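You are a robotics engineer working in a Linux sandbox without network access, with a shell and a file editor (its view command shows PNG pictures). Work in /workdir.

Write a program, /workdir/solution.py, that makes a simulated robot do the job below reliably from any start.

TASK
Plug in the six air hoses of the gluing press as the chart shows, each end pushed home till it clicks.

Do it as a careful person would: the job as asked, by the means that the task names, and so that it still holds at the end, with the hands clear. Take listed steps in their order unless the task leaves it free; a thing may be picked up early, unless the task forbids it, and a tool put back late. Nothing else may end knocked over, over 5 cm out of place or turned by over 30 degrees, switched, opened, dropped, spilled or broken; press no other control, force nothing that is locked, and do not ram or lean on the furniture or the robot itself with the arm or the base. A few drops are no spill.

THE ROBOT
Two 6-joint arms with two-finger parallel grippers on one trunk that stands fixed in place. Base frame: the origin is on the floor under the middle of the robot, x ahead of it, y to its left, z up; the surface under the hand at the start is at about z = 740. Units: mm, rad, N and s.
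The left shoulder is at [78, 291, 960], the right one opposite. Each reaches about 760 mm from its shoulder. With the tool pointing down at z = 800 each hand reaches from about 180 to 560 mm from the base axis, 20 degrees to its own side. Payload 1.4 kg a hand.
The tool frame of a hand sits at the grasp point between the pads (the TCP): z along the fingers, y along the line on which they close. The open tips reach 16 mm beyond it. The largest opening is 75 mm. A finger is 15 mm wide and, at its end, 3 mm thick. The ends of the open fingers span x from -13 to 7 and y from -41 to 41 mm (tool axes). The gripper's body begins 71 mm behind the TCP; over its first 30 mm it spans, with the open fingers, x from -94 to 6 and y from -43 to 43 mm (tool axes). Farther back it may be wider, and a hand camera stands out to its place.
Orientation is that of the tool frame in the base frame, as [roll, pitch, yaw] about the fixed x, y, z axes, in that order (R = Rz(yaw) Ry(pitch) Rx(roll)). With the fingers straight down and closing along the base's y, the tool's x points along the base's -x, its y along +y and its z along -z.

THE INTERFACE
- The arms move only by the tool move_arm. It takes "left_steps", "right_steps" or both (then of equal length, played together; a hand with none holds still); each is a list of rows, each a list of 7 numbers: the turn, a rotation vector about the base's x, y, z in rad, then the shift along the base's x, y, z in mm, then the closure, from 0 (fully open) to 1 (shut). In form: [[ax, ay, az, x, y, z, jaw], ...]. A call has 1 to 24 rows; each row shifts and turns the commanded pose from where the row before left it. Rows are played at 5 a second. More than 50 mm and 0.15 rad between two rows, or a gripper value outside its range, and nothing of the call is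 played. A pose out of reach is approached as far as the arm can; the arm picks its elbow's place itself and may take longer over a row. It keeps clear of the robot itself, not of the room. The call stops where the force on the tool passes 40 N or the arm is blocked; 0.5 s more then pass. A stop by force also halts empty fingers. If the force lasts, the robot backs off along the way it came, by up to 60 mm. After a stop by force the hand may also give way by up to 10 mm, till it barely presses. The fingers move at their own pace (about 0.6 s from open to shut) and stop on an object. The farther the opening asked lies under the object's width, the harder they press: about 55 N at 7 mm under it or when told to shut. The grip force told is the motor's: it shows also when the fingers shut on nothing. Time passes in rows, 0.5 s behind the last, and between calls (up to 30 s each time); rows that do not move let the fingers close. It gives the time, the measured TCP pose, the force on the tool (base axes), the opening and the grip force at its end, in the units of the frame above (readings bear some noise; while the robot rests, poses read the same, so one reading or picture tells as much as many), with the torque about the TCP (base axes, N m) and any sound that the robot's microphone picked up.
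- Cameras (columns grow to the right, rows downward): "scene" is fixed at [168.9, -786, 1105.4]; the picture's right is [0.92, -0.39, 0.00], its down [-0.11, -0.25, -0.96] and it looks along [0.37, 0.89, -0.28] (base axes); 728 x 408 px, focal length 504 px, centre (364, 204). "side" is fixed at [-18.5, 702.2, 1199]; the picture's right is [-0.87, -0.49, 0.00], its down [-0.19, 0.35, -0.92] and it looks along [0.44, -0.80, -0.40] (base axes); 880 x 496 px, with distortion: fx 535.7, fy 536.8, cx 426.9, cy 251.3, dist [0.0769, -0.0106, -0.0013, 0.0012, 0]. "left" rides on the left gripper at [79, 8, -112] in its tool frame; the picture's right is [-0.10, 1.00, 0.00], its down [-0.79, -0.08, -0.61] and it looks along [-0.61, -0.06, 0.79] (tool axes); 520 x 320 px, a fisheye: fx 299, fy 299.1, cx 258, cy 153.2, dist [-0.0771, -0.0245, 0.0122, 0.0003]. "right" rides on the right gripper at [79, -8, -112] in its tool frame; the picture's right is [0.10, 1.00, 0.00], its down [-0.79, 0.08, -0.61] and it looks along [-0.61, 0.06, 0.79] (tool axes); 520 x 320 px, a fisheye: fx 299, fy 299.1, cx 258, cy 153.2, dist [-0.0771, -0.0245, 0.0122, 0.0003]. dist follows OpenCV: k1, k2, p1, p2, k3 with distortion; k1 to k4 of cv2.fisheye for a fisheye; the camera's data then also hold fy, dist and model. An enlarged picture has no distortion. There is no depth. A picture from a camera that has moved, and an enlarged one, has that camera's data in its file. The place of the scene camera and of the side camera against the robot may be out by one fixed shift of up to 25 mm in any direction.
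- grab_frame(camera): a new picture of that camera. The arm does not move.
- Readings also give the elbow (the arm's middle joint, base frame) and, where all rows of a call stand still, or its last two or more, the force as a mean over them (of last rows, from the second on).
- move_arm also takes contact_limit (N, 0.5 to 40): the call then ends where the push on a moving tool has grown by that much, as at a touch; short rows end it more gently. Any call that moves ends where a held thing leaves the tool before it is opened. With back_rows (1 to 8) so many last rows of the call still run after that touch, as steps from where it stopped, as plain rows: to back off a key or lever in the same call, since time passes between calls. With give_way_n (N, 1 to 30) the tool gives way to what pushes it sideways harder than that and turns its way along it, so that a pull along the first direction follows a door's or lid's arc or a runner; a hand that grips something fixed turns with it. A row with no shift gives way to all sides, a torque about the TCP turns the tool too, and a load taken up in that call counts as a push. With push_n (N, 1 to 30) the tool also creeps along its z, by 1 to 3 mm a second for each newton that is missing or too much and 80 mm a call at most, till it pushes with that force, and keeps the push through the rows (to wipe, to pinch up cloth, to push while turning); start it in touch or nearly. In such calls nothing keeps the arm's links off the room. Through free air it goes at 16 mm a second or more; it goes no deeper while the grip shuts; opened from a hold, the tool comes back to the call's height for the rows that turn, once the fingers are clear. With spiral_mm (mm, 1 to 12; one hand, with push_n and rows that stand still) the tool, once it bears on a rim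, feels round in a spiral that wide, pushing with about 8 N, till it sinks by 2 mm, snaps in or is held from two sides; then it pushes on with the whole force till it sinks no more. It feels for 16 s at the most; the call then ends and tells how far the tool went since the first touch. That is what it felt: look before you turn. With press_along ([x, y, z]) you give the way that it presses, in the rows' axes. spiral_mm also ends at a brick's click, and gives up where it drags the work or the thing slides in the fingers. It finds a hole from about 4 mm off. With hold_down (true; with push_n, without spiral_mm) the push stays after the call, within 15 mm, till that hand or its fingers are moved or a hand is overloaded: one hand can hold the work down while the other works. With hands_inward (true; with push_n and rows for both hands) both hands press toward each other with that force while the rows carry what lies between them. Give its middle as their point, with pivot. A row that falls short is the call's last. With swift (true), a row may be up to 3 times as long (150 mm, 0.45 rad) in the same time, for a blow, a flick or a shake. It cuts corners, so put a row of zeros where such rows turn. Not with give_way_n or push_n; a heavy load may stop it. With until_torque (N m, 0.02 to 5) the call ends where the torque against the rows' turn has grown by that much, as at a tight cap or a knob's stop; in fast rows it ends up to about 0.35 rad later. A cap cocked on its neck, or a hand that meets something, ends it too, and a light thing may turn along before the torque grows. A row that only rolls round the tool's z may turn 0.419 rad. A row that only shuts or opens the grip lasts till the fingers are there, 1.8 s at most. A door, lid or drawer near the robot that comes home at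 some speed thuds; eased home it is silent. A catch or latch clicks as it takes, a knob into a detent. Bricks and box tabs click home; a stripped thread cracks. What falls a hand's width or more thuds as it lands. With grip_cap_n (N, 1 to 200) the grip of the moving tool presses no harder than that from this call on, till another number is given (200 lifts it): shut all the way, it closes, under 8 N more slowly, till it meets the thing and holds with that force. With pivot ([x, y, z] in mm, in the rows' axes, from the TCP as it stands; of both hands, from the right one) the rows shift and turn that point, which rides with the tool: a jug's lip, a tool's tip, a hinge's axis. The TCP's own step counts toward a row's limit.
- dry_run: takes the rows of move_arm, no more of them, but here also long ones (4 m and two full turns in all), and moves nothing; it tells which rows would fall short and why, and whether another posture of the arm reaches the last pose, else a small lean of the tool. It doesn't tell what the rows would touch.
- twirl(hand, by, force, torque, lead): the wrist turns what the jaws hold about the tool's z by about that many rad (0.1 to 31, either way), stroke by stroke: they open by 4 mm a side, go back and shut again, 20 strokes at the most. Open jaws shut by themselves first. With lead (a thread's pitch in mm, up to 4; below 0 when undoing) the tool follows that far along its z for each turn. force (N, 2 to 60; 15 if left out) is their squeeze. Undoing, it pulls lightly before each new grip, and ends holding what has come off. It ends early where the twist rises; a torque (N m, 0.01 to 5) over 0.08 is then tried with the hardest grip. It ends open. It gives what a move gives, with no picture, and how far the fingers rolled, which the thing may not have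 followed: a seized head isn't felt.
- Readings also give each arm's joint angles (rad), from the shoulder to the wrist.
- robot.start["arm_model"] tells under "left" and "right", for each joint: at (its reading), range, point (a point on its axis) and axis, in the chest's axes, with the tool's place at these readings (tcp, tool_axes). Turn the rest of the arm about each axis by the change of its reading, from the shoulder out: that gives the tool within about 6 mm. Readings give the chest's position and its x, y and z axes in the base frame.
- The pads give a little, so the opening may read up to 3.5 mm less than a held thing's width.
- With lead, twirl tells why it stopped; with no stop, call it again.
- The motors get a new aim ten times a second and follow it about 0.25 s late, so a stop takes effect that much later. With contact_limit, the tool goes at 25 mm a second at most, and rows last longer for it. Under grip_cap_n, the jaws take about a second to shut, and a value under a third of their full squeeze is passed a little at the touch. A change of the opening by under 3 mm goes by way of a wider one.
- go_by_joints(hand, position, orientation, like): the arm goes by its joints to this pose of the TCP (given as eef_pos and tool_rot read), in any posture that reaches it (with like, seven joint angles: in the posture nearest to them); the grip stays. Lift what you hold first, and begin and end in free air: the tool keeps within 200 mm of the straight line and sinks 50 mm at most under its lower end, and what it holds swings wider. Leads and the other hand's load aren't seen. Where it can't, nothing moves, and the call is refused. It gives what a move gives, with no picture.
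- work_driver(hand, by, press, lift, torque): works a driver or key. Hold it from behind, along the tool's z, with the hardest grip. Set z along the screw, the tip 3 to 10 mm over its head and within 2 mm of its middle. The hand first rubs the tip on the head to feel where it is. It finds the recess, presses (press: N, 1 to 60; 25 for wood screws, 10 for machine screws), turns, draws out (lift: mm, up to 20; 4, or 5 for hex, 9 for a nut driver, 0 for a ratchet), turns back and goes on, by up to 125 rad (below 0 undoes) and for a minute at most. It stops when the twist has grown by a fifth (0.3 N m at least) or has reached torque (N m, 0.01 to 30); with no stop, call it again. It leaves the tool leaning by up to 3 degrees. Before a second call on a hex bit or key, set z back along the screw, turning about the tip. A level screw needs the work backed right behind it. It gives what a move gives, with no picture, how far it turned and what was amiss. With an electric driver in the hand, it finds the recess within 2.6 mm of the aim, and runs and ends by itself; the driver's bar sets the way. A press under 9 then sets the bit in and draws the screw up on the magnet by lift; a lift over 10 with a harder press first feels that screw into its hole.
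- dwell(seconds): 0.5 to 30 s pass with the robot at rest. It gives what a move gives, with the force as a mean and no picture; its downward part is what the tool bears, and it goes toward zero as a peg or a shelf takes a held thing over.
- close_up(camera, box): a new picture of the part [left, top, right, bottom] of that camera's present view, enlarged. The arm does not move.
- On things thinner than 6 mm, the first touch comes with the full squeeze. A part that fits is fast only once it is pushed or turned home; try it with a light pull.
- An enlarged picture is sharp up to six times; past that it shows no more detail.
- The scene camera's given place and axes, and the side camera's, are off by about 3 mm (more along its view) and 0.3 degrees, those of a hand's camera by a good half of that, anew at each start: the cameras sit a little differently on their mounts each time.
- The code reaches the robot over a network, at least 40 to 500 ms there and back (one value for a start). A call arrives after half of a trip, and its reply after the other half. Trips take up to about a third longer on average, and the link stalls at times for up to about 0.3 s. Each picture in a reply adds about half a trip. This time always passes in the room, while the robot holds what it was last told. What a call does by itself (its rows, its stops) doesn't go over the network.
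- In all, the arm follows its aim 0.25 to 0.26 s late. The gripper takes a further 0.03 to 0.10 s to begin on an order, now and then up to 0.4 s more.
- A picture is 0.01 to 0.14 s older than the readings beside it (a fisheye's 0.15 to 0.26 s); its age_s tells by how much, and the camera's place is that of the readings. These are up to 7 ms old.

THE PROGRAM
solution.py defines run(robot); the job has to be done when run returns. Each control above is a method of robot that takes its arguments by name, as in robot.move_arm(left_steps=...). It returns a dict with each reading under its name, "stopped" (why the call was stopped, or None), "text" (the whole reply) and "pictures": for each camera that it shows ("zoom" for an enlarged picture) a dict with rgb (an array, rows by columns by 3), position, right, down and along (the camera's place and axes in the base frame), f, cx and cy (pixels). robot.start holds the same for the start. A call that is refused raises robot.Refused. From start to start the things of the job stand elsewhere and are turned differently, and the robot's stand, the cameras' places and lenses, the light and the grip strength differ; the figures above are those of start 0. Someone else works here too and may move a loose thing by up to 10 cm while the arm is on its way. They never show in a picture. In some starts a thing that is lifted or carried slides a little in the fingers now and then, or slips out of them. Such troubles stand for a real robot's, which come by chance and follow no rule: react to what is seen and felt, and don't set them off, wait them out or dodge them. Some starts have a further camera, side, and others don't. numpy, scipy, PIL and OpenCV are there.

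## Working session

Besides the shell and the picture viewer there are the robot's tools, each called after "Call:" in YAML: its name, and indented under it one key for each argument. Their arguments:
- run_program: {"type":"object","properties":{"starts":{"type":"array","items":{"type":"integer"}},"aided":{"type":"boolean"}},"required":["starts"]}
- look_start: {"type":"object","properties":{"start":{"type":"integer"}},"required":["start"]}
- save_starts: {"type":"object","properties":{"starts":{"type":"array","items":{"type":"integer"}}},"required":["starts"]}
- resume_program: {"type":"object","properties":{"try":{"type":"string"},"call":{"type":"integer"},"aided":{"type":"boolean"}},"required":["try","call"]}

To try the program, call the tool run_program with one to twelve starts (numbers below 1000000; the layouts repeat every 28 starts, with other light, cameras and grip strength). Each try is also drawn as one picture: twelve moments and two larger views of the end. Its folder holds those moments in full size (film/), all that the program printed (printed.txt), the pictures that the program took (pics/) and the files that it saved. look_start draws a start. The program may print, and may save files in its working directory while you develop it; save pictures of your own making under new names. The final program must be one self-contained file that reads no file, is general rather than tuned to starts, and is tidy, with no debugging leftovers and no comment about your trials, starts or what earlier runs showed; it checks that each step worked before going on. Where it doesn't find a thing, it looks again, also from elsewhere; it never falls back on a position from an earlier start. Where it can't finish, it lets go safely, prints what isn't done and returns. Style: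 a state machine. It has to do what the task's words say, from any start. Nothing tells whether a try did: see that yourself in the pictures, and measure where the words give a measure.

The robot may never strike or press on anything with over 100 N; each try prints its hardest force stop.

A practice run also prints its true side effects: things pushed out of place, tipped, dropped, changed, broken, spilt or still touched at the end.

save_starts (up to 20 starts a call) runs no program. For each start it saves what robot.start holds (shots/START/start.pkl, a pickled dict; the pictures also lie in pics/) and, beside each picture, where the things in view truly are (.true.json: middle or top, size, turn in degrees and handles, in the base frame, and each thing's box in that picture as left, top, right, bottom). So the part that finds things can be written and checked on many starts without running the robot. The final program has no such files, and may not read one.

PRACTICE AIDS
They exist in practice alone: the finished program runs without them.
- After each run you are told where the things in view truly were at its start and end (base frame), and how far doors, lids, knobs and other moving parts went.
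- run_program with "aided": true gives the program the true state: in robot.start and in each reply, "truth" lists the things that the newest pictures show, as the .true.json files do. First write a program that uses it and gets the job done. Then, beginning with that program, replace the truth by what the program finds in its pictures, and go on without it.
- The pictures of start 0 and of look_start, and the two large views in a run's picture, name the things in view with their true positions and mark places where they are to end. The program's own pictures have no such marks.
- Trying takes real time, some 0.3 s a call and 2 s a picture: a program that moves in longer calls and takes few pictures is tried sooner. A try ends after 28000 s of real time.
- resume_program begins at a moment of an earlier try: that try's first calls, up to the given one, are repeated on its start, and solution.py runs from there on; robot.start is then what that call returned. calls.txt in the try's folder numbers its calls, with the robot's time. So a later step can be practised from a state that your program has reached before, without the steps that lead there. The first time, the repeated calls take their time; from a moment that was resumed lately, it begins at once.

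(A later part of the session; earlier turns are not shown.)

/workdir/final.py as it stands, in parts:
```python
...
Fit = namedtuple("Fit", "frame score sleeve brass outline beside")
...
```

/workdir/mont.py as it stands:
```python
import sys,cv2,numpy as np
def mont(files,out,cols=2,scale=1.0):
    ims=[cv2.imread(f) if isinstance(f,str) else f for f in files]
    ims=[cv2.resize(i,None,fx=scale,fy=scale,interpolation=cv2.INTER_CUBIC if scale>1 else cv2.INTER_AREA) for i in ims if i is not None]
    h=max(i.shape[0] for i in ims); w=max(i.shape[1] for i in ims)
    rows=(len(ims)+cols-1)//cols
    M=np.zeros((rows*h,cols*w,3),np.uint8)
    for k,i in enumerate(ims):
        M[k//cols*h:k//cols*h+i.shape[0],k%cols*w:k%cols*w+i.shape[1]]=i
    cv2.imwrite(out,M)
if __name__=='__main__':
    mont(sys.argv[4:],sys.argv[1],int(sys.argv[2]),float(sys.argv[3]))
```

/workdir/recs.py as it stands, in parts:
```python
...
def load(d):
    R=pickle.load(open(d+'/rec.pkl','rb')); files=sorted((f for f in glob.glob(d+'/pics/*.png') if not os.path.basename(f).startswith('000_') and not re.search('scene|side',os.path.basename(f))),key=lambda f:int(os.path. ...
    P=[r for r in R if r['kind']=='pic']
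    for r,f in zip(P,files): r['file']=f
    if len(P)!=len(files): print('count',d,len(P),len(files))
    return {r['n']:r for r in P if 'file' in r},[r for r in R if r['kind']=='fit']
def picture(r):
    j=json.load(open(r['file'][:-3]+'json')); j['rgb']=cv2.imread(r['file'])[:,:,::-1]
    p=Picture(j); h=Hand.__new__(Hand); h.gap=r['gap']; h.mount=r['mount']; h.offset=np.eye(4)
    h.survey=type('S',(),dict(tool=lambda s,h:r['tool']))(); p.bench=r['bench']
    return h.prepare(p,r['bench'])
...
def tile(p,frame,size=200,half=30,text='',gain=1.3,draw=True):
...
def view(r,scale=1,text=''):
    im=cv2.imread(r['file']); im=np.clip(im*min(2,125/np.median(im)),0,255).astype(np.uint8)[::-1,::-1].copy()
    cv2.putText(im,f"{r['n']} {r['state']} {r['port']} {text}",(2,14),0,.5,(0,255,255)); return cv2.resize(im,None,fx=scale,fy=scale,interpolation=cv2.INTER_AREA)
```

View /workdir/tmp/a.png

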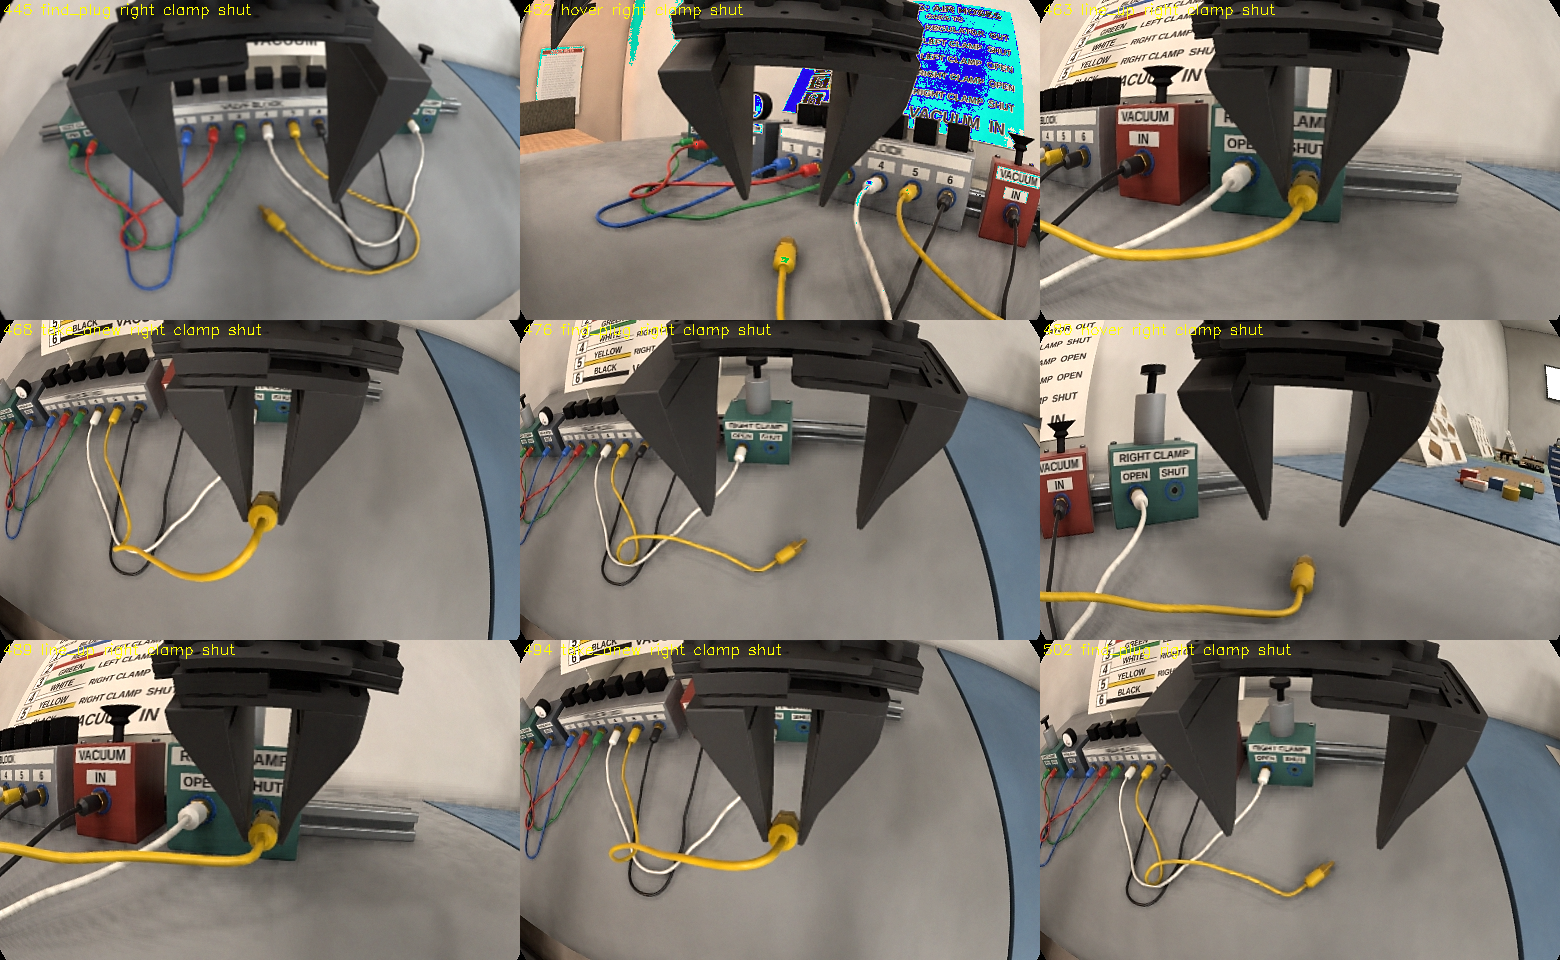

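```bash
cd /workdir && cat t_held.py v_fit.py; grep -h -A3 "^LINE_UP" runs/014_start*/log.txt | grep "^  fit" | awk '{print $3}' | sort | uniq -c; for s in 58 61 63 68 74 76 78 79; do grep -h -A3 "^LINE_UP" runs/014_start$s/log.txt | grep "^  fit" | grep -E "p-?([5-9]|[0-9][0-9])\) \[" | sed "s/^/$s/" | cut -c1-170 | head -8; done
```

```text
from recs import *
for d in sys.argv[1:]:
    P,F=load(d); print(d)
    for f in F:
        if f['state']!='line_up': continue
        r=P[f['n']]; fr=f['fit'][0]; T=true_plugs(r,f['colour'])
        t=min(T,key=lambda t:apart(t,fr)) if T else None
        print(' ',f['n'],r['hand'][0],f['colour'][:5],'S' if P[f['n']-1]['sighted'] else '-','prior->fit',fr[:3,3]-f['prior'][:3,3],'true-fit',(t[:3,3]-fr[:3,3]) if T else '', 'tilt %.0f/%.0f'%(np.degrees(t[2,0]),np.degrees(fr[2,0])) if T else '',(np.array(f['fit'][1:])*100).round().astype(int),'held',apply(inv(r['tool']),fr[:3,3]))
from recs import *
ims=[]
for d in sys.argv[1:]:
    P,F=load(d)
    for f in F:
        r=P.get(f['n'])
        if r and r['zoom'] and re.search(os.environ.get('PORT',''),r['port'] or '') and re.search(os.environ.get('ST',''),f['state']):
            p=picture(r); fit=Fit(*f['fit'])
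            ims.append(tile(p,fit.frame,int(os.environ.get('SZ',220)),int(os.environ.get('H',36)),f"{d[-3:]} {f['n']} {f['state']}\n"+' '.join('%d'%(100*v) for v in fit[1:6]),gain=min(2.5,125/np.median(p.bench)))[:,:])
mont(ims[:48],'tmp/a.png',8,1)
     16 black
     16 blue
     21 green
     23 red
     17 white
     44 yellow
61  fit 418 yellow (-30.7 -56.5 28.3 h0 p-1) -> (-28.8 -55.3 26.1 h-1 p-5) [183  77  86  58  24] [-146 -12 7 h37 t90] [-32 -55 28 h0 t89]
68  fit 253 green (-27.7 294.6 32.9 h-0 p0) -> (-26.9 294.4 42.5 h2 p5) [109  79   0  43  14] [-48 294 37 h189 t66] [-2 19 32 h0 t90]
68  fit 470 red (-30.7 58.5 28.5 h0 p-1) -> (-29.5 60.5 28.5 h1 p-5) [169  62  40  63  12] [-35 60 31 h-3 t85] [-146 54 7 h-48 t90]
74  fit 380 red (-27.8 55.8 32.0 h-0 p0) -> (-26.8 57.7 40.1 h1 p5) [123  93   0  48  26] [-30 61 33 h27 t74] [-141 -24 7 h-55 t90]
74  fit 515 red (-27.9 55.3 32.4 h-0 p-0) -> (-27.9 54.6 36.3 h1 p-8) [111  92   0  44  36] [-32 56 35 h3 t69] [-13 -2 7 h-37 t88]
74  fit 536 red (-29.4 56.9 33.2 h0 p0) -> (-29.1 58.4 36.4 h2 p-13) [121  93   0  50  37] [-33 59 36 h4 t69] [-13 -1 7 h-36 t88]
74  fit 557 red (-29.8 56.9 33.0 h-0 p-0) -> (-27.9 58.8 36.4 h-1 p-11) [117  89   0  50  38] [-34 59 35 h4 t68] [-13 -1 7 h-36 t88]
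78  fit 464 yellow (-28.8 -296.0 33.3 h0 p0) -> (-27.6 -296.0 27.0 h-0 p-16) [183  90  95  56  32] [-31 -297 35 h-1 t90] [-2 -57 32 h0 t89]
78  fit 490 yellow (-27.9 -298.5 33.6 h-0 p0) -> (-25.0 -298.0 25.5 h-1 p-16) [196  92  99  61  25] [-31 -300 34 h-1 t90] [-2 -57 32 h0 t90]
78  fit 518 yellow (-30.7 -296.8 32.4 h-1 p-0) -> (-28.8 -296.7 24.8 h-0 p-16) [192  91  94  60  27] [-34 -298 33 h-2 t89] [-2 -57 32 h0 t90]
78  fit 545 yellow (-29.3 -296.6 31.2 h-1 p-0) -> (-26.9 -296.2 23.6 h-2 p-17) [193  93  99  59  26] [-32 -298 32 h-2 t90] [-2 -57 32 h0 t90]
78  fit 566 yellow (-29.2 -293.4 35.2 h0 p0) -> (-26.5 -293.1 27.6 h-0 p-16) [194  93 100  61  29] [-32 -295 36 h0 t90] [-2 -57 32 h0 t90]
78  fit 587 yellow (-27.7 -294.7 36.1 h-0 p1) -> (-25.4 -294.6 29.0 h-0 p-15) [191  91  94  60  32] [-30 -296 37 h1 t91] [-2 -57 32 h0 t90]
78  fit 607 yellow (-27.9 -296.1 34.6 h-0 p0) -> (-25.8 -295.9 27.3 h-1 p-16) [191  93  96  61  32] [-30 -297 35 h0 t90] [-2 -57 32 h0 t90]
78  fit 635 yellow (-27.6 -296.9 32.4 h0 p0) -> (-25.1 -296.6 25.2 h-1 p-16) [194  93 100  60  29] [-30 -298 34 h0 t90] [-2 -57 32 h0 t90]
```

```bash
cd /workdir && python3 - <<'E'
from recs import *
ims=[]
for d,ns in (('78',(464,490,545,430)),('68',(253,232,274,470)),('74',(380,401,515,536)),('63',(443,)),('61',(418,)),('58',(437,))):
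    P,F=load('runs/014_start'+d)
    for f in F:
        r=P.get(f['n'])
        if r and r['zoom'] and f['state']=='line_up' and min(abs(f['n']-n) for n in ns)<=2:
            p=picture(r); fit=Fit(*f['fit'])
            for fr,dr in ((f['prior'],False),(fit.frame,True)):
                ims.append(tile(p,fr,260,24,f"{d[-3:]} {f['n']} {f['state']}\n"+' '.join('%d'%(100*v) for v in fit[1:6]),gain=min(2.5,125/np.median(p.bench)),draw=dr)[::-1,::-1])
mont(ims[:30],'tmp/a.png',6,1)
E
```

```text
(no output)
```

View /workdir/tmp/a.png

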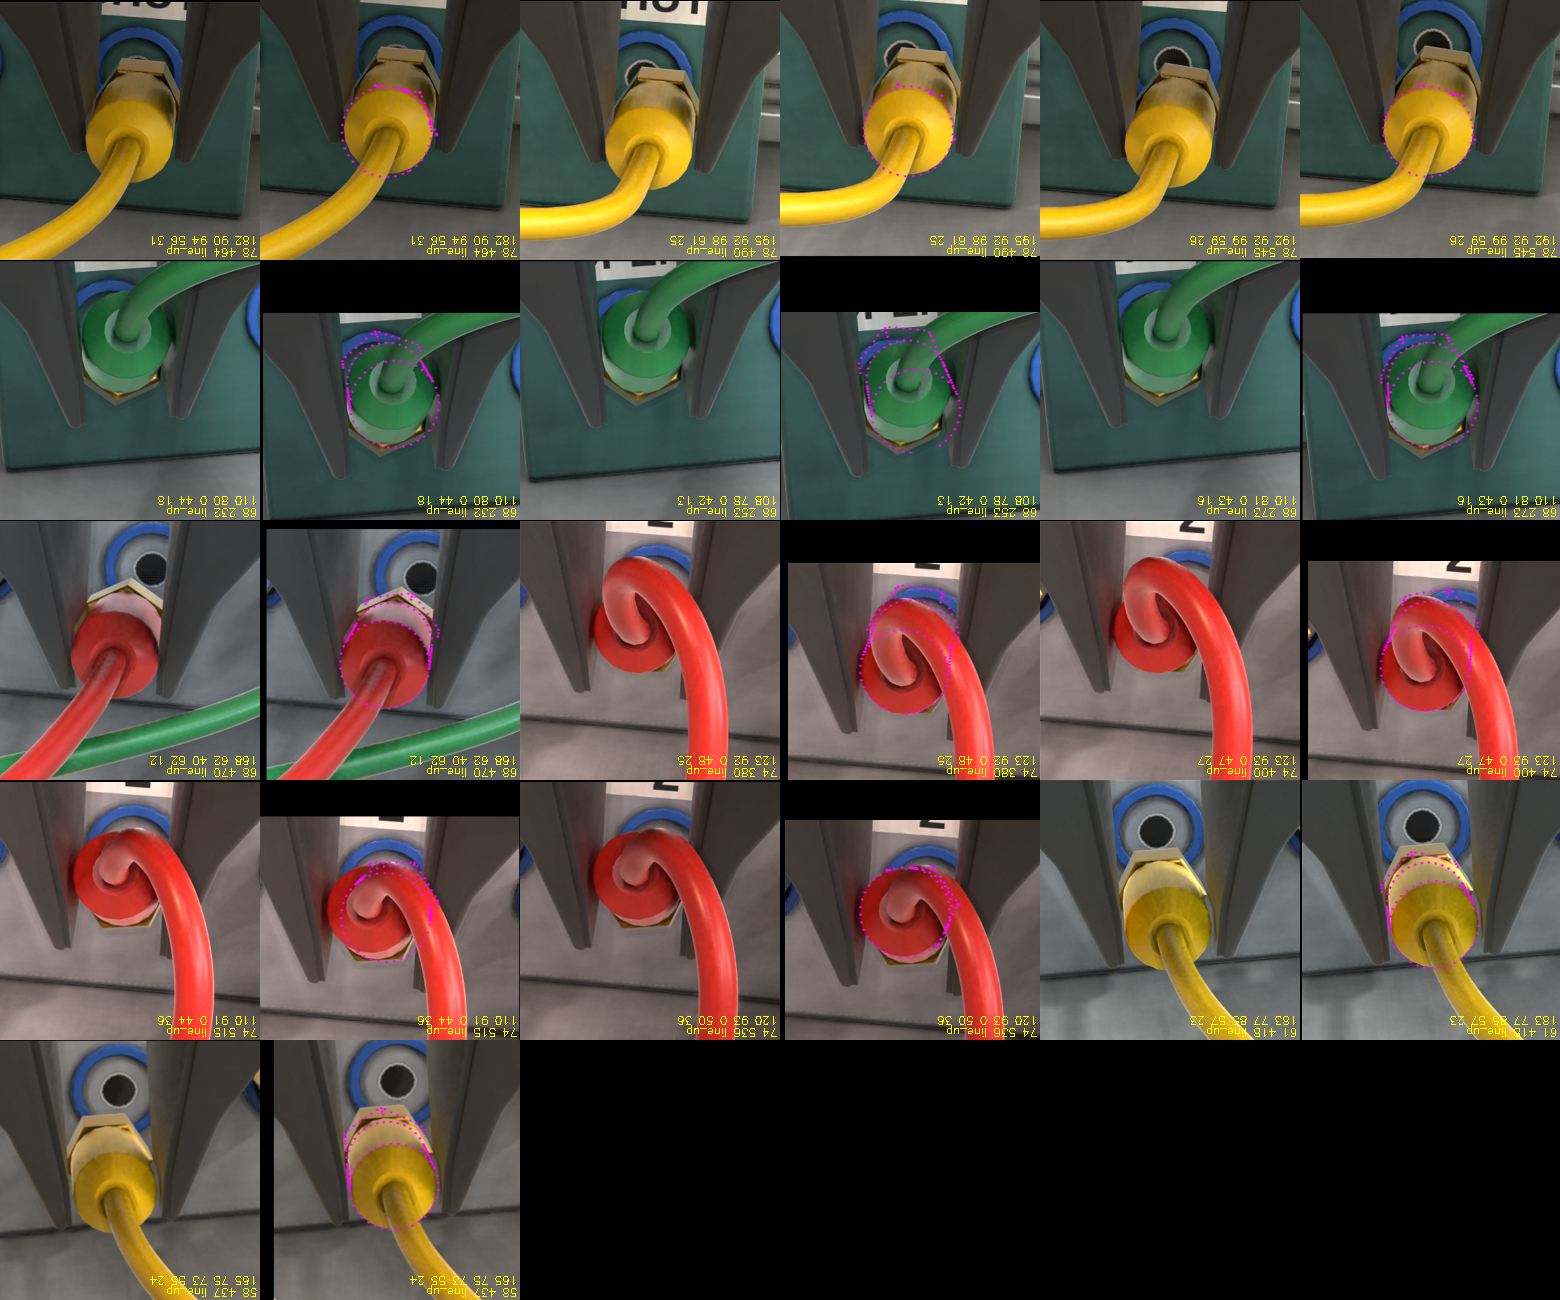

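```bash
cd /workdir && python3 - <<'E'
import os
from recs import *
P,F=load('runs/014_start76')
L=[view(r,.75) for n,r in P.items() if 430<=n<=790 and not r['zoom'] and r['state'] in ('find_plug','plan','inspect','line_up')]
print(len(L)); mont(L[:10]+L[15:25],'tmp/a.png',4,1)
E
awk '/^FIND_PLUG right clamp shut yellow try 1 /{p=1} /^FIND_PLUG right clamp shut yellow try 7/{p=0} p' runs/014_start76/log.txt | sed 's/stopped in row/STOP/; s/: the force on the tool changed by as much as was asked.*//' | grep -v "^  look\|^PLAN\|CHOOSE" | cut -c1-170 | head -100
```

```text
35
FIND_PLUG right clamp shut yellow try 1 t=733 n=479 
   480 736s l 9 [  -0.5   33.8    0.9 -215.9   57.3   83. ] at [-249.8    4.9  189.4] F [ 1.9 -2.1 -0.5] gap 74.8  
  found 482 yellow (-170.2 137.9 7.0 h-32 p0) (-59.4 -55.9 7.0 h178 p0) (-239.1 58.6 7.0 h-86 p0) [-183 144 11 h131 t100] [-2 -57 32 h0 t89]
  fit 483 yellow (-170.2 137.9 7.0 h-32 p0) -> (-169.9 137.9 7.0 h-31 p0) [163  78  72  46   7] [-183 144 11 h131 t100] [-2 -57 32 h0 t89]
  fit 483 yellow (-193.2 152.0 7.0 h148 p0) -> (-192.6 152.8 7.0 h146 p0) [149  69  80  41  15] [-183 144 11 h131 t100] [-2 -57 32 h0 t89]
  clutter [223, 391, 110]
  fit 484 yellow (-59.4 -55.9 7.0 h178 p0) -> (-57.4 -54.7 7.0 h179 p0) [60 26 30 20 15] [-183 144 11 h131 t100] [-2 -57 32 h0 t89]
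  fit 484 yellow (-32.4 -56.8 7.0 h-2 p0) -> (-31.5 -55.9 7.0 h-8 p0) [69 38 31 22 19] [-183 144 11 h131 t100] [-2 -57 32 h0 t89]
  fit 485 yellow (-239.1 58.6 7.0 h-86 p0) -> (-238.7 61.9 7.0 h-83 p0) [63 33 33 19 13] [-183 144 11 h131 t100] [-2 -57 32 h0 t89]
  fit 485 yellow (-241.1 85.5 7.0 h94 p0) -> (-238.8 85.5 7.0 h82 p0) [66 34 36 21 20] [-183 144 11 h131 t100] [-2 -57 32 h0 t89]
   486 742s l 3 [ -0.2   0.6  -0.2 -11.2 -25.4  -4.6] at [-260.   -20.1  185.3] F [-1.4  2.2 -0.7] gap 74.8  
HOVER right clamp shut yellow try 1 t=743 n=488 (-42.0, np.float64(0.7), 0, '(-169.9 137.9 7.0 h-31 p0)', None)
   489 746s l 9 [  -9.1  -34.9  -30.3   31.4  194.8 -114.9] at [-228.9  175.2   70.7] F [-0.6 -0.8  0.9] gap 35.8  
  fit 492 yellow (-169.9 137.9 7.0 h-31 p0) -> (-169.7 135.2 7.0 h-38 p0) [145  81  49  46  18] [-183 144 11 h131 t100] [-2 -57 32 h0 t89]
PICK_UP right clamp shut yellow try 1 t=748 n=492 
   493 750s l 4 [ -0.2  -0.1  -6.7  20.1  -9.5 -40.5] at [-209.6  163.    30.7] F [-0.5 -0.6  1.9] gap 14.5  
   494 751s l 1 [ 0.2  0.2 -0.   0.7  2.6  1.4] at [-208.4  165.1   31.3] F [ 0.6 -0.6 -1.3] gap 14.5  
   495 754s l 11 [  0.   0.   0.   0.   0. -22.] at [-208.9  166.5   16.7] F [-3.4  2.7  6.2] gap 14.5  STOP 9 (left hand)
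   496 755s l 1 [0. 0. 0. 0. 0. 0.] at [-207.6  166.2   17.1] F [-1.4  0.9  1.2] gap 2.7  
   497 757s l 7 [ -0.   -0.1   0.  -42.7  32.6  35.8] at [-220.4  186.9   45.7] F [ 8.4 -4.8 -2.1] gap 2.7  
RELAY right clamp shut yellow try 1 t=757 n=497 (-196.0 -50.0 7.0 h-0 p0)
   498 758s l 17 [   0.6   10.    38.4  -76.8 -237.3   -7.3] at [-217.8  186.2   73.1] F [ 9.3 -4.4 -3. ] gap 2.7  
   499 759s l 17 [   0.5   10.9   38.3  -28.8 -236.5  -49.7] at [-218.1  185.4   73.1] F [ 9.6 -3.4 -1.8] gap 2.7  
LET_GO right clamp shut yellow try 1 t=759 n=499 
   501 767s l 33 [  0.   0.   0.   0.   0. -66.] at [-212.   184.2   18.5] F [ 0.9 -1.5 -1.7] gap 2.7  STOP 7 (left hand)
   502 768s l 1 [0. 0. 0. 0. 0. 0.] at [-215.5  184.8   16.1] F [0.3 0.7 0. ] gap 14.6  
   503 769s l 3 [ -0.   -0.    0.  -12.2   8.5  63.9] at [-230.8  196.3   75.7] F [ 0.2 -1.1 -1.4] gap 14.6  
FIND_PLUG right clamp shut yellow try 2 t=769 n=503 
   504 772s l 10 [ 11.1  42.5  36.7 -32.5 -43.6 107.9] at [-262.8  154.2  186.5] F [-2.5  1.7 -1.1] gap 75.0  
  found 506 yellow (-179.6 149.1 7.0 h-54 p0) (-96.0 -59.4 7.0 h-17 p0) (-218.8 82.9 7.0 h-78 p0) (-218.9 91.3 7.0 h76 p0) (-227.6 139.6 7.0 h-72 p0) [-187 155 13 h126 t1
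  fit 507 yellow (-179.6 149.1 7.0 h-54 p0) -> (-178.9 149.6 7.0 h-54 p0) [143  57  84  39  11] [-187 155 13 h126 t100] [-2 -57 32 h0 t89]
  fit 507 yellow (-195.6 170.9 7.0 h126 p0) -> (-192.8 164.6 7.0 h139 p0) [142  71  80  40  17] [-187 155 13 h126 t100] [-2 -57 32 h0 t89]
  clutter [115, 300, 160]
  fit 508 yellow (-96.0 -59.4 7.0 h-17 p0) -> (-99.1 -60.2 7.0 h-20 p0) [65 33 27 23 20] [-187 155 13 h126 t100] [-2 -57 32 h0 t89]
  fit 508 yellow (-121.8 -51.6 7.0 h163 p0) -> (-123.9 -49.5 7.0 h153 p0) [65 31 32 22 17] [-187 155 13 h126 t100] [-2 -57 32 h0 t89]
  fit 509 yellow (-218.8 82.9 7.0 h-78 p0) -> (-219.0 80.5 7.0 h-78 p0) [78 37 37 23 10] [-187 155 13 h126 t100] [-2 -57 32 h0 t89]
  fit 509 yellow (-224.7 109.2 7.0 h102 p0) -> (-224.4 107.6 7.0 h99 p0) [70 38 37 21 17] [-187 155 13 h126 t100] [-2 -57 32 h0 t89]
  fit 510 yellow (-218.9 91.3 7.0 h76 p0) -> (-219.9 92.7 7.0 h79 p0) [74 34 41 21 12] [-187 155 13 h126 t100] [-2 -57 32 h0 t89]
  fit 510 yellow (-225.4 65.1 7.0 h-104 p0) -> (-224.9 66.3 7.0 h-100 p0) [64 37 24 18  6] [-187 155 13 h126 t100] [-2 -57 32 h0 t89]
  fit 511 yellow (-227.6 139.6 7.0 h-72 p0) -> (-231.4 137.7 7.0 h-81 p0) [61 34 27 21 17] [-187 155 13 h126 t100] [-2 -57 32 h0 t89]
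  fit 511 yellow (-235.9 165.3 7.0 h108 p0) -> (-226.6 167.1 7.0 h103 p0) [58 32 34 19 11] [-187 155 13 h126 t100] [-2 -57 32 h0 t89]
   512 781s l 7 [   0.5    0.7    0.2    2.2 -173.8   -2. ] at [-262.1  -21.1  183.4] F [-2.3  1.9 -0.6] gap 75.0  
HOVER right clamp shut yellow try 2 t=782 n=514 (-18.0, np.float64(0.7), 0, '(-178.9 149.6 7.0 h-54 p0)', None)
   515 786s l 11 [ -16.4  -34.7  -51.6   58.9  208.1 -110.6] at [-206.2  187.3   71. ] F [0.2 0.5 1.9] gap 36.1  
  fit 518 yellow (-178.9 149.6 7.0 h-54 p0) -> (-174.7 141.2 7.0 h-52 p0) [166  82  92  46  14] [-187 155 13 h126 t100] [-2 -57 32 h0 t89]
PICK_UP right clamp shut yellow try 2 t=787 n=518 
   519 790s l 4 [ -0.2   0.1   1.1  13.7 -26.6 -40.2] at [-188.4  160.5   32.7] F [0.4 0.6 1.9] gap 24.1  
   520 790s l 1 [ 0.3  0.5  0.6 -2.2  0.8 -0.6] at [-190.   161.5   31.1] F [-0.5  0.3  1.2] gap 24.1  
   521 793s l 11 [  0.   0.   0.   0.   0. -22.] at [-189.   160.8   22. ] F [-0.8  1.9  3.6] gap 24.1  STOP 8 (left hand)
   522 794s l 1 [0. 0. 0. 0. 0. 0.] at [-187.4  160.4   23. ] F [-0.3  0.9  1.7] gap 14.2  
   523 796s l 6 [ -0.   -0.1   0.  -18.5  23.4  35. ] at [-193.8  176.1   66. ] F [ 4.8 -4.  -2.6] gap 14.2  
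RELAY right clamp shut yellow try 2 t=796 n=523 (-178.0 -41.0 7.0 h-0 p0)
   524 798s l 15 [   0.5    7.    52.5  -57.7 -218.4  -21.6] at [-201.3  133.4   68.8] F [16.3 17.4 -1.6] gap 14.3  
   525 799s l 12 [ -12.7    6.1   23.8    0.4 -174.3  -36.8] at [-201.9  133.2   67.8] F [16.8 15.9 -3. ] gap 14.3  
LET_GO right clamp shut yellow try 2 t=799 n=525 
   526 804s l 24 [  0.   0.   0.   0.   0. -48.] at [-217.8   92.4   27. ] F [ 1.7  1.1 -0.2] gap 14.2 pop STOP 23 (left hand)
   527 805s l 1 [0. 0. 0. 0. 0. 0.] at [-219.8   92.4   26.2] F [-0.1  1.5  0.7] gap 23.2  
   528 806s l 3 [  0.    0.    0.  -12.    5.7  65.2] at [-230.1   96.4   43. ] F [ 2.3 -1.7 -2. ] gap 23.2  
FIND_PLUG right clamp shut yellow try 3 t=806 n=528 
   529 808s l 10 [  7.5  36.2  27.8 -49.7 -15.4 142.4] at [-230.4   96.2   44.1] F [-0.1  0.5 -0.7] gap 74.9  
  found 531 yellow (-196.2 -90.7 7.0 h-52 p0) (-208.6 91.9 7.0 h103 p0) (-201.0 78.5 7.0 h86 p0) (-196.7 60.9 7.0 h73 p0) [-209 97 9 h161 t79] [-2 -57 32 h0 t89]
  fit 532 yellow (-196.2 -90.7 7.0 h-52 p0) -> (-192.6 -83.8 7.0 h-37 p0) [87 37 30 34 20] [-209 97 9 h161 t79] [-2 -57 32 h0 t89]
  fit 532 yellow (-212.8 -69.4 7.0 h128 p0) -> (-214.8 -69.3 7.0 h134 p0) [80 22 29 31 12] [-209 97 9 h161 t79] [-2 -57 32 h0 t89]
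  fit 533 yellow (-208.6 91.9 7.0 h103 p0) -> (-208.3 91.5 7.0 h101 p0) [100  37  43  32   7] [-209 97 9 h161 t79] [-2 -57 32 h0 t89]
  fit 533 yellow (-202.6 65.6 7.0 h-77 p0) -> (-204.6 65.9 7.0 h-86 p0) [73 36 34 24 18] [-209 97 9 h161 t79] [-2 -57 32 h0 t89]
  fit 534 yellow (-201.0 78.5 7.0 h86 p0) -> (-200.8 79.6 7.0 h85 p0) [85 40 48 25 17] [-209 97 9 h161 t79] [-2 -57 32 h0 t89]
  fit 534 yellow (-203.0 51.6 7.0 h-94 p0) -> (-202.9 48.9 7.0 h-89 p0) [75 44 41 21 18] [-209 97 9 h161 t79] [-2 -57 32 h0 t89]
  fit 535 yellow (-196.7 60.9 7.0 h73 p0) -> (-197.5 62.6 7.0 h75 p0) [82 40 48 23 18] [-209 97 9 h161 t79] [-2 -57 32 h0 t89]
  fit 535 yellow (-204.7 35.1 7.0 h-107 p0) -> (-205.7 32.1 7.0 h-102 p0) [76 46 35 24 21] [-209 97 9 h161 t79] [-2 -57 32 h0 t89]
   536 817s l 10 [  7.7  35.8  27.6 -49.3 -36.6 141.6] at [-279.6   61.   185.3] F [-1.5  0.6 -0.3] gap 74.9  
  found 538 yellow (-192.9 92.5 7.0 h-28 p0) (-236.6 90.9 7.0 h-100 p0) (-157.8 -71.4 7.0 h-8 p0) (-246.8 5.9 7.0 h-91 p0) (-241.7 36.8 7.0 h-85 p0) [-209 97 9 h162 t78] 
  fit 539 yellow (-192.9 92.5 7.0 h-28 p0) -> (-191.2 91.7 7.0 h-29 p0) [157  63  75  45   4] [-209 97 9 h162 t78] [-2 -57 32 h0 t89]
  fit 539 yellow (-216.7 105.3 7.0 h152 p0) -> (-213.5 102.9 7.0 h155 p0) [138  65  60  40   7] [-209 97 9 h162 t78] [-2 -57 32 h0 t89]
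  clutter [273, 182, 132]
  fit 540 yellow (-236.6 90.9 7.0 h-100 p0) -> (-236.4 89.8 7.0 h-101 p0) [82 48 33 25 17] [-209 97 9 h162 t78] [-2 -57 32 h0 t89]
  fit 540 yellow (-231.8 117.5 7.0 h80 p0) -> (-232.4 116.7 7.0 h89 p0) [82 36 44 24  9] [-209 97 9 h162 t78] [-2 -57 32 h0 t89]
  fit 541 yellow (-157.8 -71.4 7.0 h-8 p0) -> (-158.5 -67.9 7.0 h-0 p0) [82 38 31 28 13] [-209 97 9 h162 t78] [-2 -57 32 h0 t89]
  fit 541 yellow (-184.5 -67.5 7.0 h172 p0) -> (-182.1 -68.2 7.0 h-179 p0) [86 35 29 32 17] [-209 97 9 h162 t78] [-2 -57 32 h0 t89]
  fit 542 yellow (-246.8 5.9 7.0 h-91 p0) -> (-248.6 1.9 7.0 h-93 p0) [74 33 35 23  9] [-209 97 9 h162 t78] [-2 -57 32 h0 t89]
  fit 542 yellow (-246.4 32.9 7.0 h89 p0) -> (-246.0 33.2 7.0 h82 p0) [65 37 30 21 19] [-209 97 9 h162 t78] [-2 -57 32 h0 t89]
  fit 543 yellow (-241.7 36.8 7.0 h-85 p0) -> (-240.6 38.5 7.0 h-82 p0) [63 31 34 18  9] [-209 97 9 h162 t78] [-2 -57 32 h0 t89]
  fit 543 yellow (-244.1 63.7 7.0 h95 p0) -> (-242.8 64.0 7.0 h85 p0) [70 38 41 21 21] [-209 97 9 h162 t78] [-2 -57 32 h0 t89]
   544 825s l 5 [  0.6   0.3   0.6  20.  -79.   -0.8] at [-260.4  -20.6  185. ] F [-1.5  2.8 -1.2] gap 74.9  
HOVER right clamp shut yellow try 3 t=826 n=546 (-2.0, np.float64(0.7), 0, '(-191.2 91.7 7.0 h-29 p0)', None)
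   547 829s l 9 [  -8.5  -34.9  -28.    44.2  126.2 -115.6] at [-216.8  106.3   69.9] F [0.4 0.4 1.9] gap 36.0  
  fit 550 yellow (-191.2 91.7 7.0 h-29 p0) -> (-190.6 90.4 7.0 h-23 p0) [108  34  66  33  12] [-209 97 9 h162 t78] [-2 -57 32 h0 t89]
PICK_UP right clamp shut yellow try 3 t=831 n=550 
   551 833s l 4 [ -0.3   0.1   4.3  16.4 -13.1 -37.6] at [-200.    93.8   31.9] F [-0.5  0.4  0.5] gap 25.8  
   552 836s l 11 [  0.   0.   0.   0.   0. -22.] at [-200.    94.7   17.2] F [-1.  -0.3  3.5] gap 25.8  STOP 9 (left hand)
   553 837s l 1 [0. 0. 0. 0. 0. 0.] at [-199.    93.3   18.1] F [0.2 1.9 0.8] gap 12.7  
   554 838s l 4 [  0.    0.    0.  -12.8   5.5  35.1] at [-204.9   95.9   56.1] F [ 3.1 -1.1 -1.7] gap 12.7  
RELAY right clamp shut yellow try 3 t=838 n=554 (-169.0 -23.0 7.0 h-0 p0)
   555 840s l 10 [   0.7    3.1   23.9  -23.5 -118.9  -15.1] at [-207.6   67.2   70.8] F [ 5.1  5.4 -0.6] gap 12.7  
   556 842s l 7 [ -2.    2.7  15.4  29.9 -89.8 -43.8] at [-176.7   -4.4   26.6] F [5.9 8.7 0.6] gap 12.7  
LET_GO right clamp shut yellow try 3 t=842 n=556 
   557 844s l 5 [  0.   0.   0.   0.   0. -10.] at [-181.6   -8.1   19.8] F [ 0.6 -2.1  1.8] gap 12.7  STOP 5 (left hand)
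   558 846s l 1 [0. 0. 0. 0. 0. 0.] at [-182.3   -9.3   19.9] F [0.3 0.3 1.2] gap 21.7  
   559 847s l 3 [  0.    0.    0.  -13.   -0.8  65.3] at [-194.9  -10.6   82.8] F [ 0.5  0.5 -1.7] gap 21.7  
FIND_PLUG right clamp shut yellow try 4 t=847 n=559 
   560 849s l 7 [ -2.5  34.    1.  -67.9   2.5 104.1] at [-200.9  -23.   179.4] F [ 21.    2.3 -19.6] gap 75.1  
```

View /workdir/tmp/a.png

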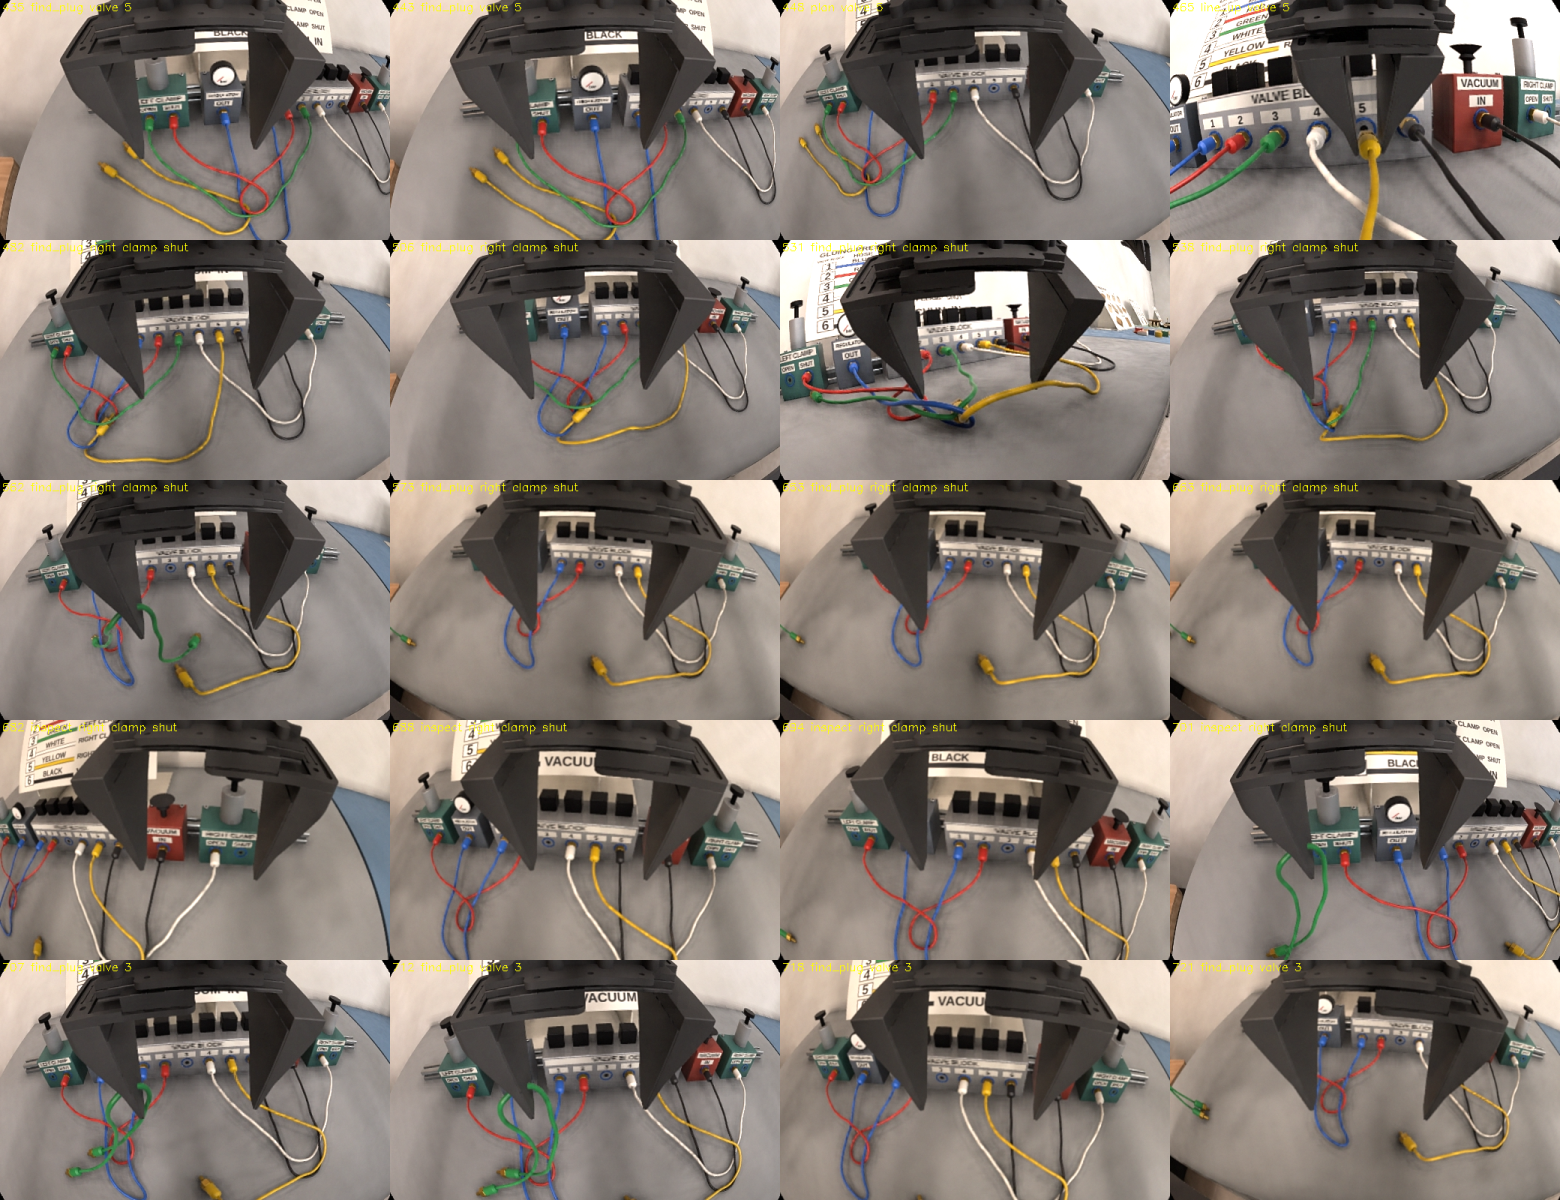

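```bash
cd /workdir && for s in 58 61 63 68 74 76 78 79; do echo == $s; awk '/^[A-Z]/{st=$0} /gap [0-9.]+ [a-z]/ && !/gap [0-9.]+ (snap|stopped)/ {print substr(st,1,50) " | " substr($0,1,150)}' runs/014_start$s/log.txt; done; echo; awk '/^INSPECT/{p=1;print;next} /^[A-Z]/{p=0} p' runs/014_start68/log.txt | grep fit | awk '{k=$2; s=$13; gsub(/\[/,"",s)} {print}' | cut -c1-120 | head -24; python3 - <<'E'
import os
from recs import *
P,F=load('runs/014_start68')
L=[view(r,.75) for n,r in P.items() if (178<=n<=350 or 515<=n<=790) and not r['zoom'] and r['state'] in ('find_plug',)]
print(len(L)); mont(L[:20],'tmp/a.png',4,1)
E
```

```text
== 58
== 61
== 63
== 68
RELAY right clamp shut yellow try 1 t=890 n=603 (- |    604 892s r 10 [  0.9  14.6 -46.2 -64.8  97.5 -39.5] at [-215.4  -67.7   46.5] F [-0.3 -0.6 -0.8] gap 2.9 pop 
== 74
== 76
LET_GO right clamp shut yellow try 2 t=799 n=525  |    526 804s l 24 [  0.   0.   0.   0.   0. -48.] at [-217.8   92.4   27. ] F [ 1.7  1.1 -0.2] gap 14.2 pop stopped in row 23 (left hand): the force on
== 78
== 79
LET_GO left clamp shut red try 4 t=581 n=416  |    420 585s r 3 [  0.1   0.1  -0.  -14.2   2.3  64.3] at [-102.4   60.4   81. ] F [ 0.  -0.3 -1.9] gap 23.7 pop 

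  fit 676 green (-2.0 295.0 32.0 h-0 p0) -> (-2.1 294.9 31.9 h-0 p1) [171  77  56  53   1] [-20 295 32 h180 t90] [-2 19 
  fit 676 green (-8.0 295.0 32.0 h-0 p0) -> (-2.2 294.9 32.1 h-0 p1) [167  76  56  53   1] [-20 295 32 h180 t90] [-2 19 
  fit 677 red (-2.0 255.0 32.0 h-0 p0) -> (-1.1 255.0 32.1 h0 p1) [176  78  46  58   4] [-2 57 32 h0 t89] [-2 255 32 h1 
  fit 677 red (-8.0 255.0 32.0 h-0 p0) -> (-1.4 255.0 32.5 h0 p1) [172  82  46  58   6] [-2 57 32 h0 t89] [-2 255 32 h1 
  fit 678 blue (-2.0 172.0 32.0 h-0 p0) -> (-1.6 172.7 32.1 h1 p1) [172  76  64  57  19] [-2 172 32 h0 t91] [-2 95 32 h0
  fit 678 blue (-8.0 172.0 32.0 h-0 p0) -> (-1.9 172.8 32.5 h0 p1) [169  75  63  57  19] [-2 172 32 h0 t91] [-2 95 32 h0
  fit 682 blue (-2.0 95.0 32.0 h-0 p0) -> (-0.8 95.0 32.1 h-0 p1) [175  75  69  55  11] [-2 172 32 h0 t91] [-2 95 32 h0 
  fit 682 blue (-8.0 95.0 32.0 h-0 p0) -> (-1.1 95.0 32.5 h-0 p1) [170  75  69  55  11] [-2 172 32 h0 t91] [-2 95 32 h0 
  fit 683 red (-2.0 57.0 32.0 h-0 p0) -> (-0.9 57.0 32.2 h1 p1) [187  83  85  54   4] [-2 57 32 h0 t89] [-2 255 32 h1 t8
  fit 683 red (-8.0 57.0 32.0 h-0 p0) -> (-1.1 56.7 32.4 h-0 p1) [179  83  82  52   3] [-2 57 32 h0 t89] [-2 255 32 h1 t
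  fit 684 green (-2.0 19.0 32.0 h-0 p0) -> (-0.8 19.4 32.0 h-0 p1) [169  79  74  48   2] [-20 295 32 h180 t90] [-2 19 32
  fit 684 green (-8.0 19.0 32.0 h-0 p0) -> (-1.2 19.4 32.4 h-1 p1) [162  75  74  48   4] [-20 295 32 h180 t90] [-2 19 32
  fit 689 white (-2.0 -19.0 32.0 h-0 p0) -> (-0.4 -18.5 32.3 h0 p0) [43  0  0 22  0] 
  fit 689 white (-8.0 -19.0 32.0 h-0 p0) -> (-4.5 -18.5 32.4 h-0 p1) [47  0  0 25  0] 
  fit 690 yellow (-2.0 -57.0 32.0 h-0 p0) -> (-1.1 -56.6 32.2 h-0 p1) [188  83  74  57   4] [-2 -57 32 h0 t90] [-2 -295 
  fit 690 yellow (-8.0 -57.0 32.0 h-0 p0) -> (-1.3 -56.7 32.6 h-0 p1) [184  82  73  57   4] [-2 -57 32 h0 t90] [-2 -295 
  fit 691 black (-2.0 -95.0 32.0 h-0 p0) -> (-1.5 -94.7 31.8 h0 p1) [166  79  74  50  17] [-2 -95 32 h0 t90] [-4 -172 32
  fit 691 black (-8.0 -95.0 32.0 h-0 p0) -> (-1.8 -94.7 32.3 h0 p1) [163  81  84  50  26] [-2 -95 32 h0 t90] [-4 -172 32
  fit 695 black (-2.0 -172.0 32.0 h-0 p0) -> (-3.2 -171.9 32.2 h-0 p1) [158  71  57  51  11] [-2 -95 32 h0 t90] [-4 -172
  fit 695 black (-8.0 -172.0 32.0 h-0 p0) -> (-3.4 -172.0 32.5 h-1 p1) [157  71  57  51  10] [-2 -95 32 h0 t90] [-4 -172
  fit 696 white (-2.0 -255.0 32.0 h-0 p0) -> (-2.0 -254.9 32.0 h0 p1) [175  48  60  61   1] 
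  fit 696 white (-8.0 -255.0 32.0 h-0 p0) -> (-2.3 -255.0 32.3 h0 p0) [172  47  60  61   1] 
  fit 697 yellow (-2.0 -295.0 32.0 h-0 p0) -> (-1.3 -294.6 32.2 h1 p1) [185  83  59  59   6] [-2 -57 32 h0 t90] [-2 -295
  fit 697 yellow (-8.0 -295.0 32.0 h-0 p0) -> (-1.6 -294.6 32.5 h1 p1) [181  82  59  59   5] [-2 -57 32 h0 t90] [-2 -295
22
```

View /workdir/tmp/a.png

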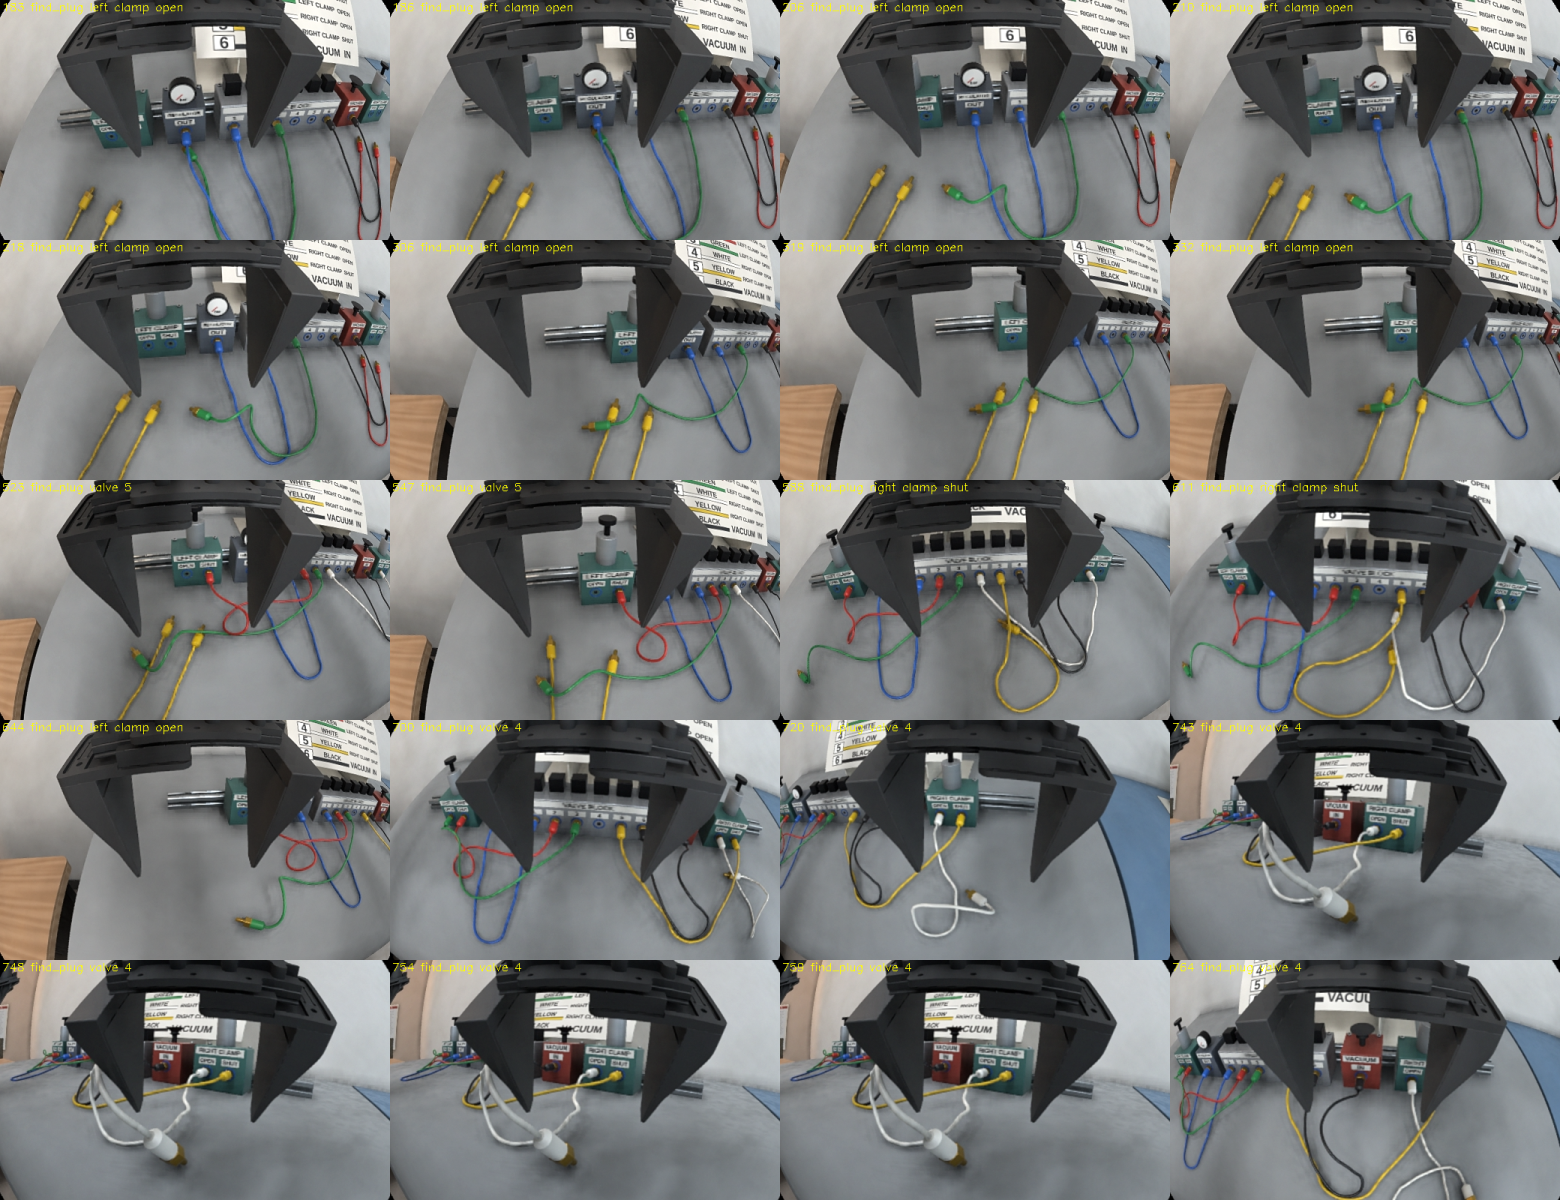

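```bash
cd /workdir
python3 - <<'E'
from mont import mont
import cv2,numpy as np
ims=[]
for s in (58,68,76,79):
    ims.append(cv2.imread(f'runs/014_start{s}/pics/000_scene.png'))
ims=[np.clip(i*min(2.5,125/np.median(i)),0,255).astype(np.uint8) for i in ims]
mont(ims,'tmp/a.png',2,1.1)
E
```

```text
(no output)
```

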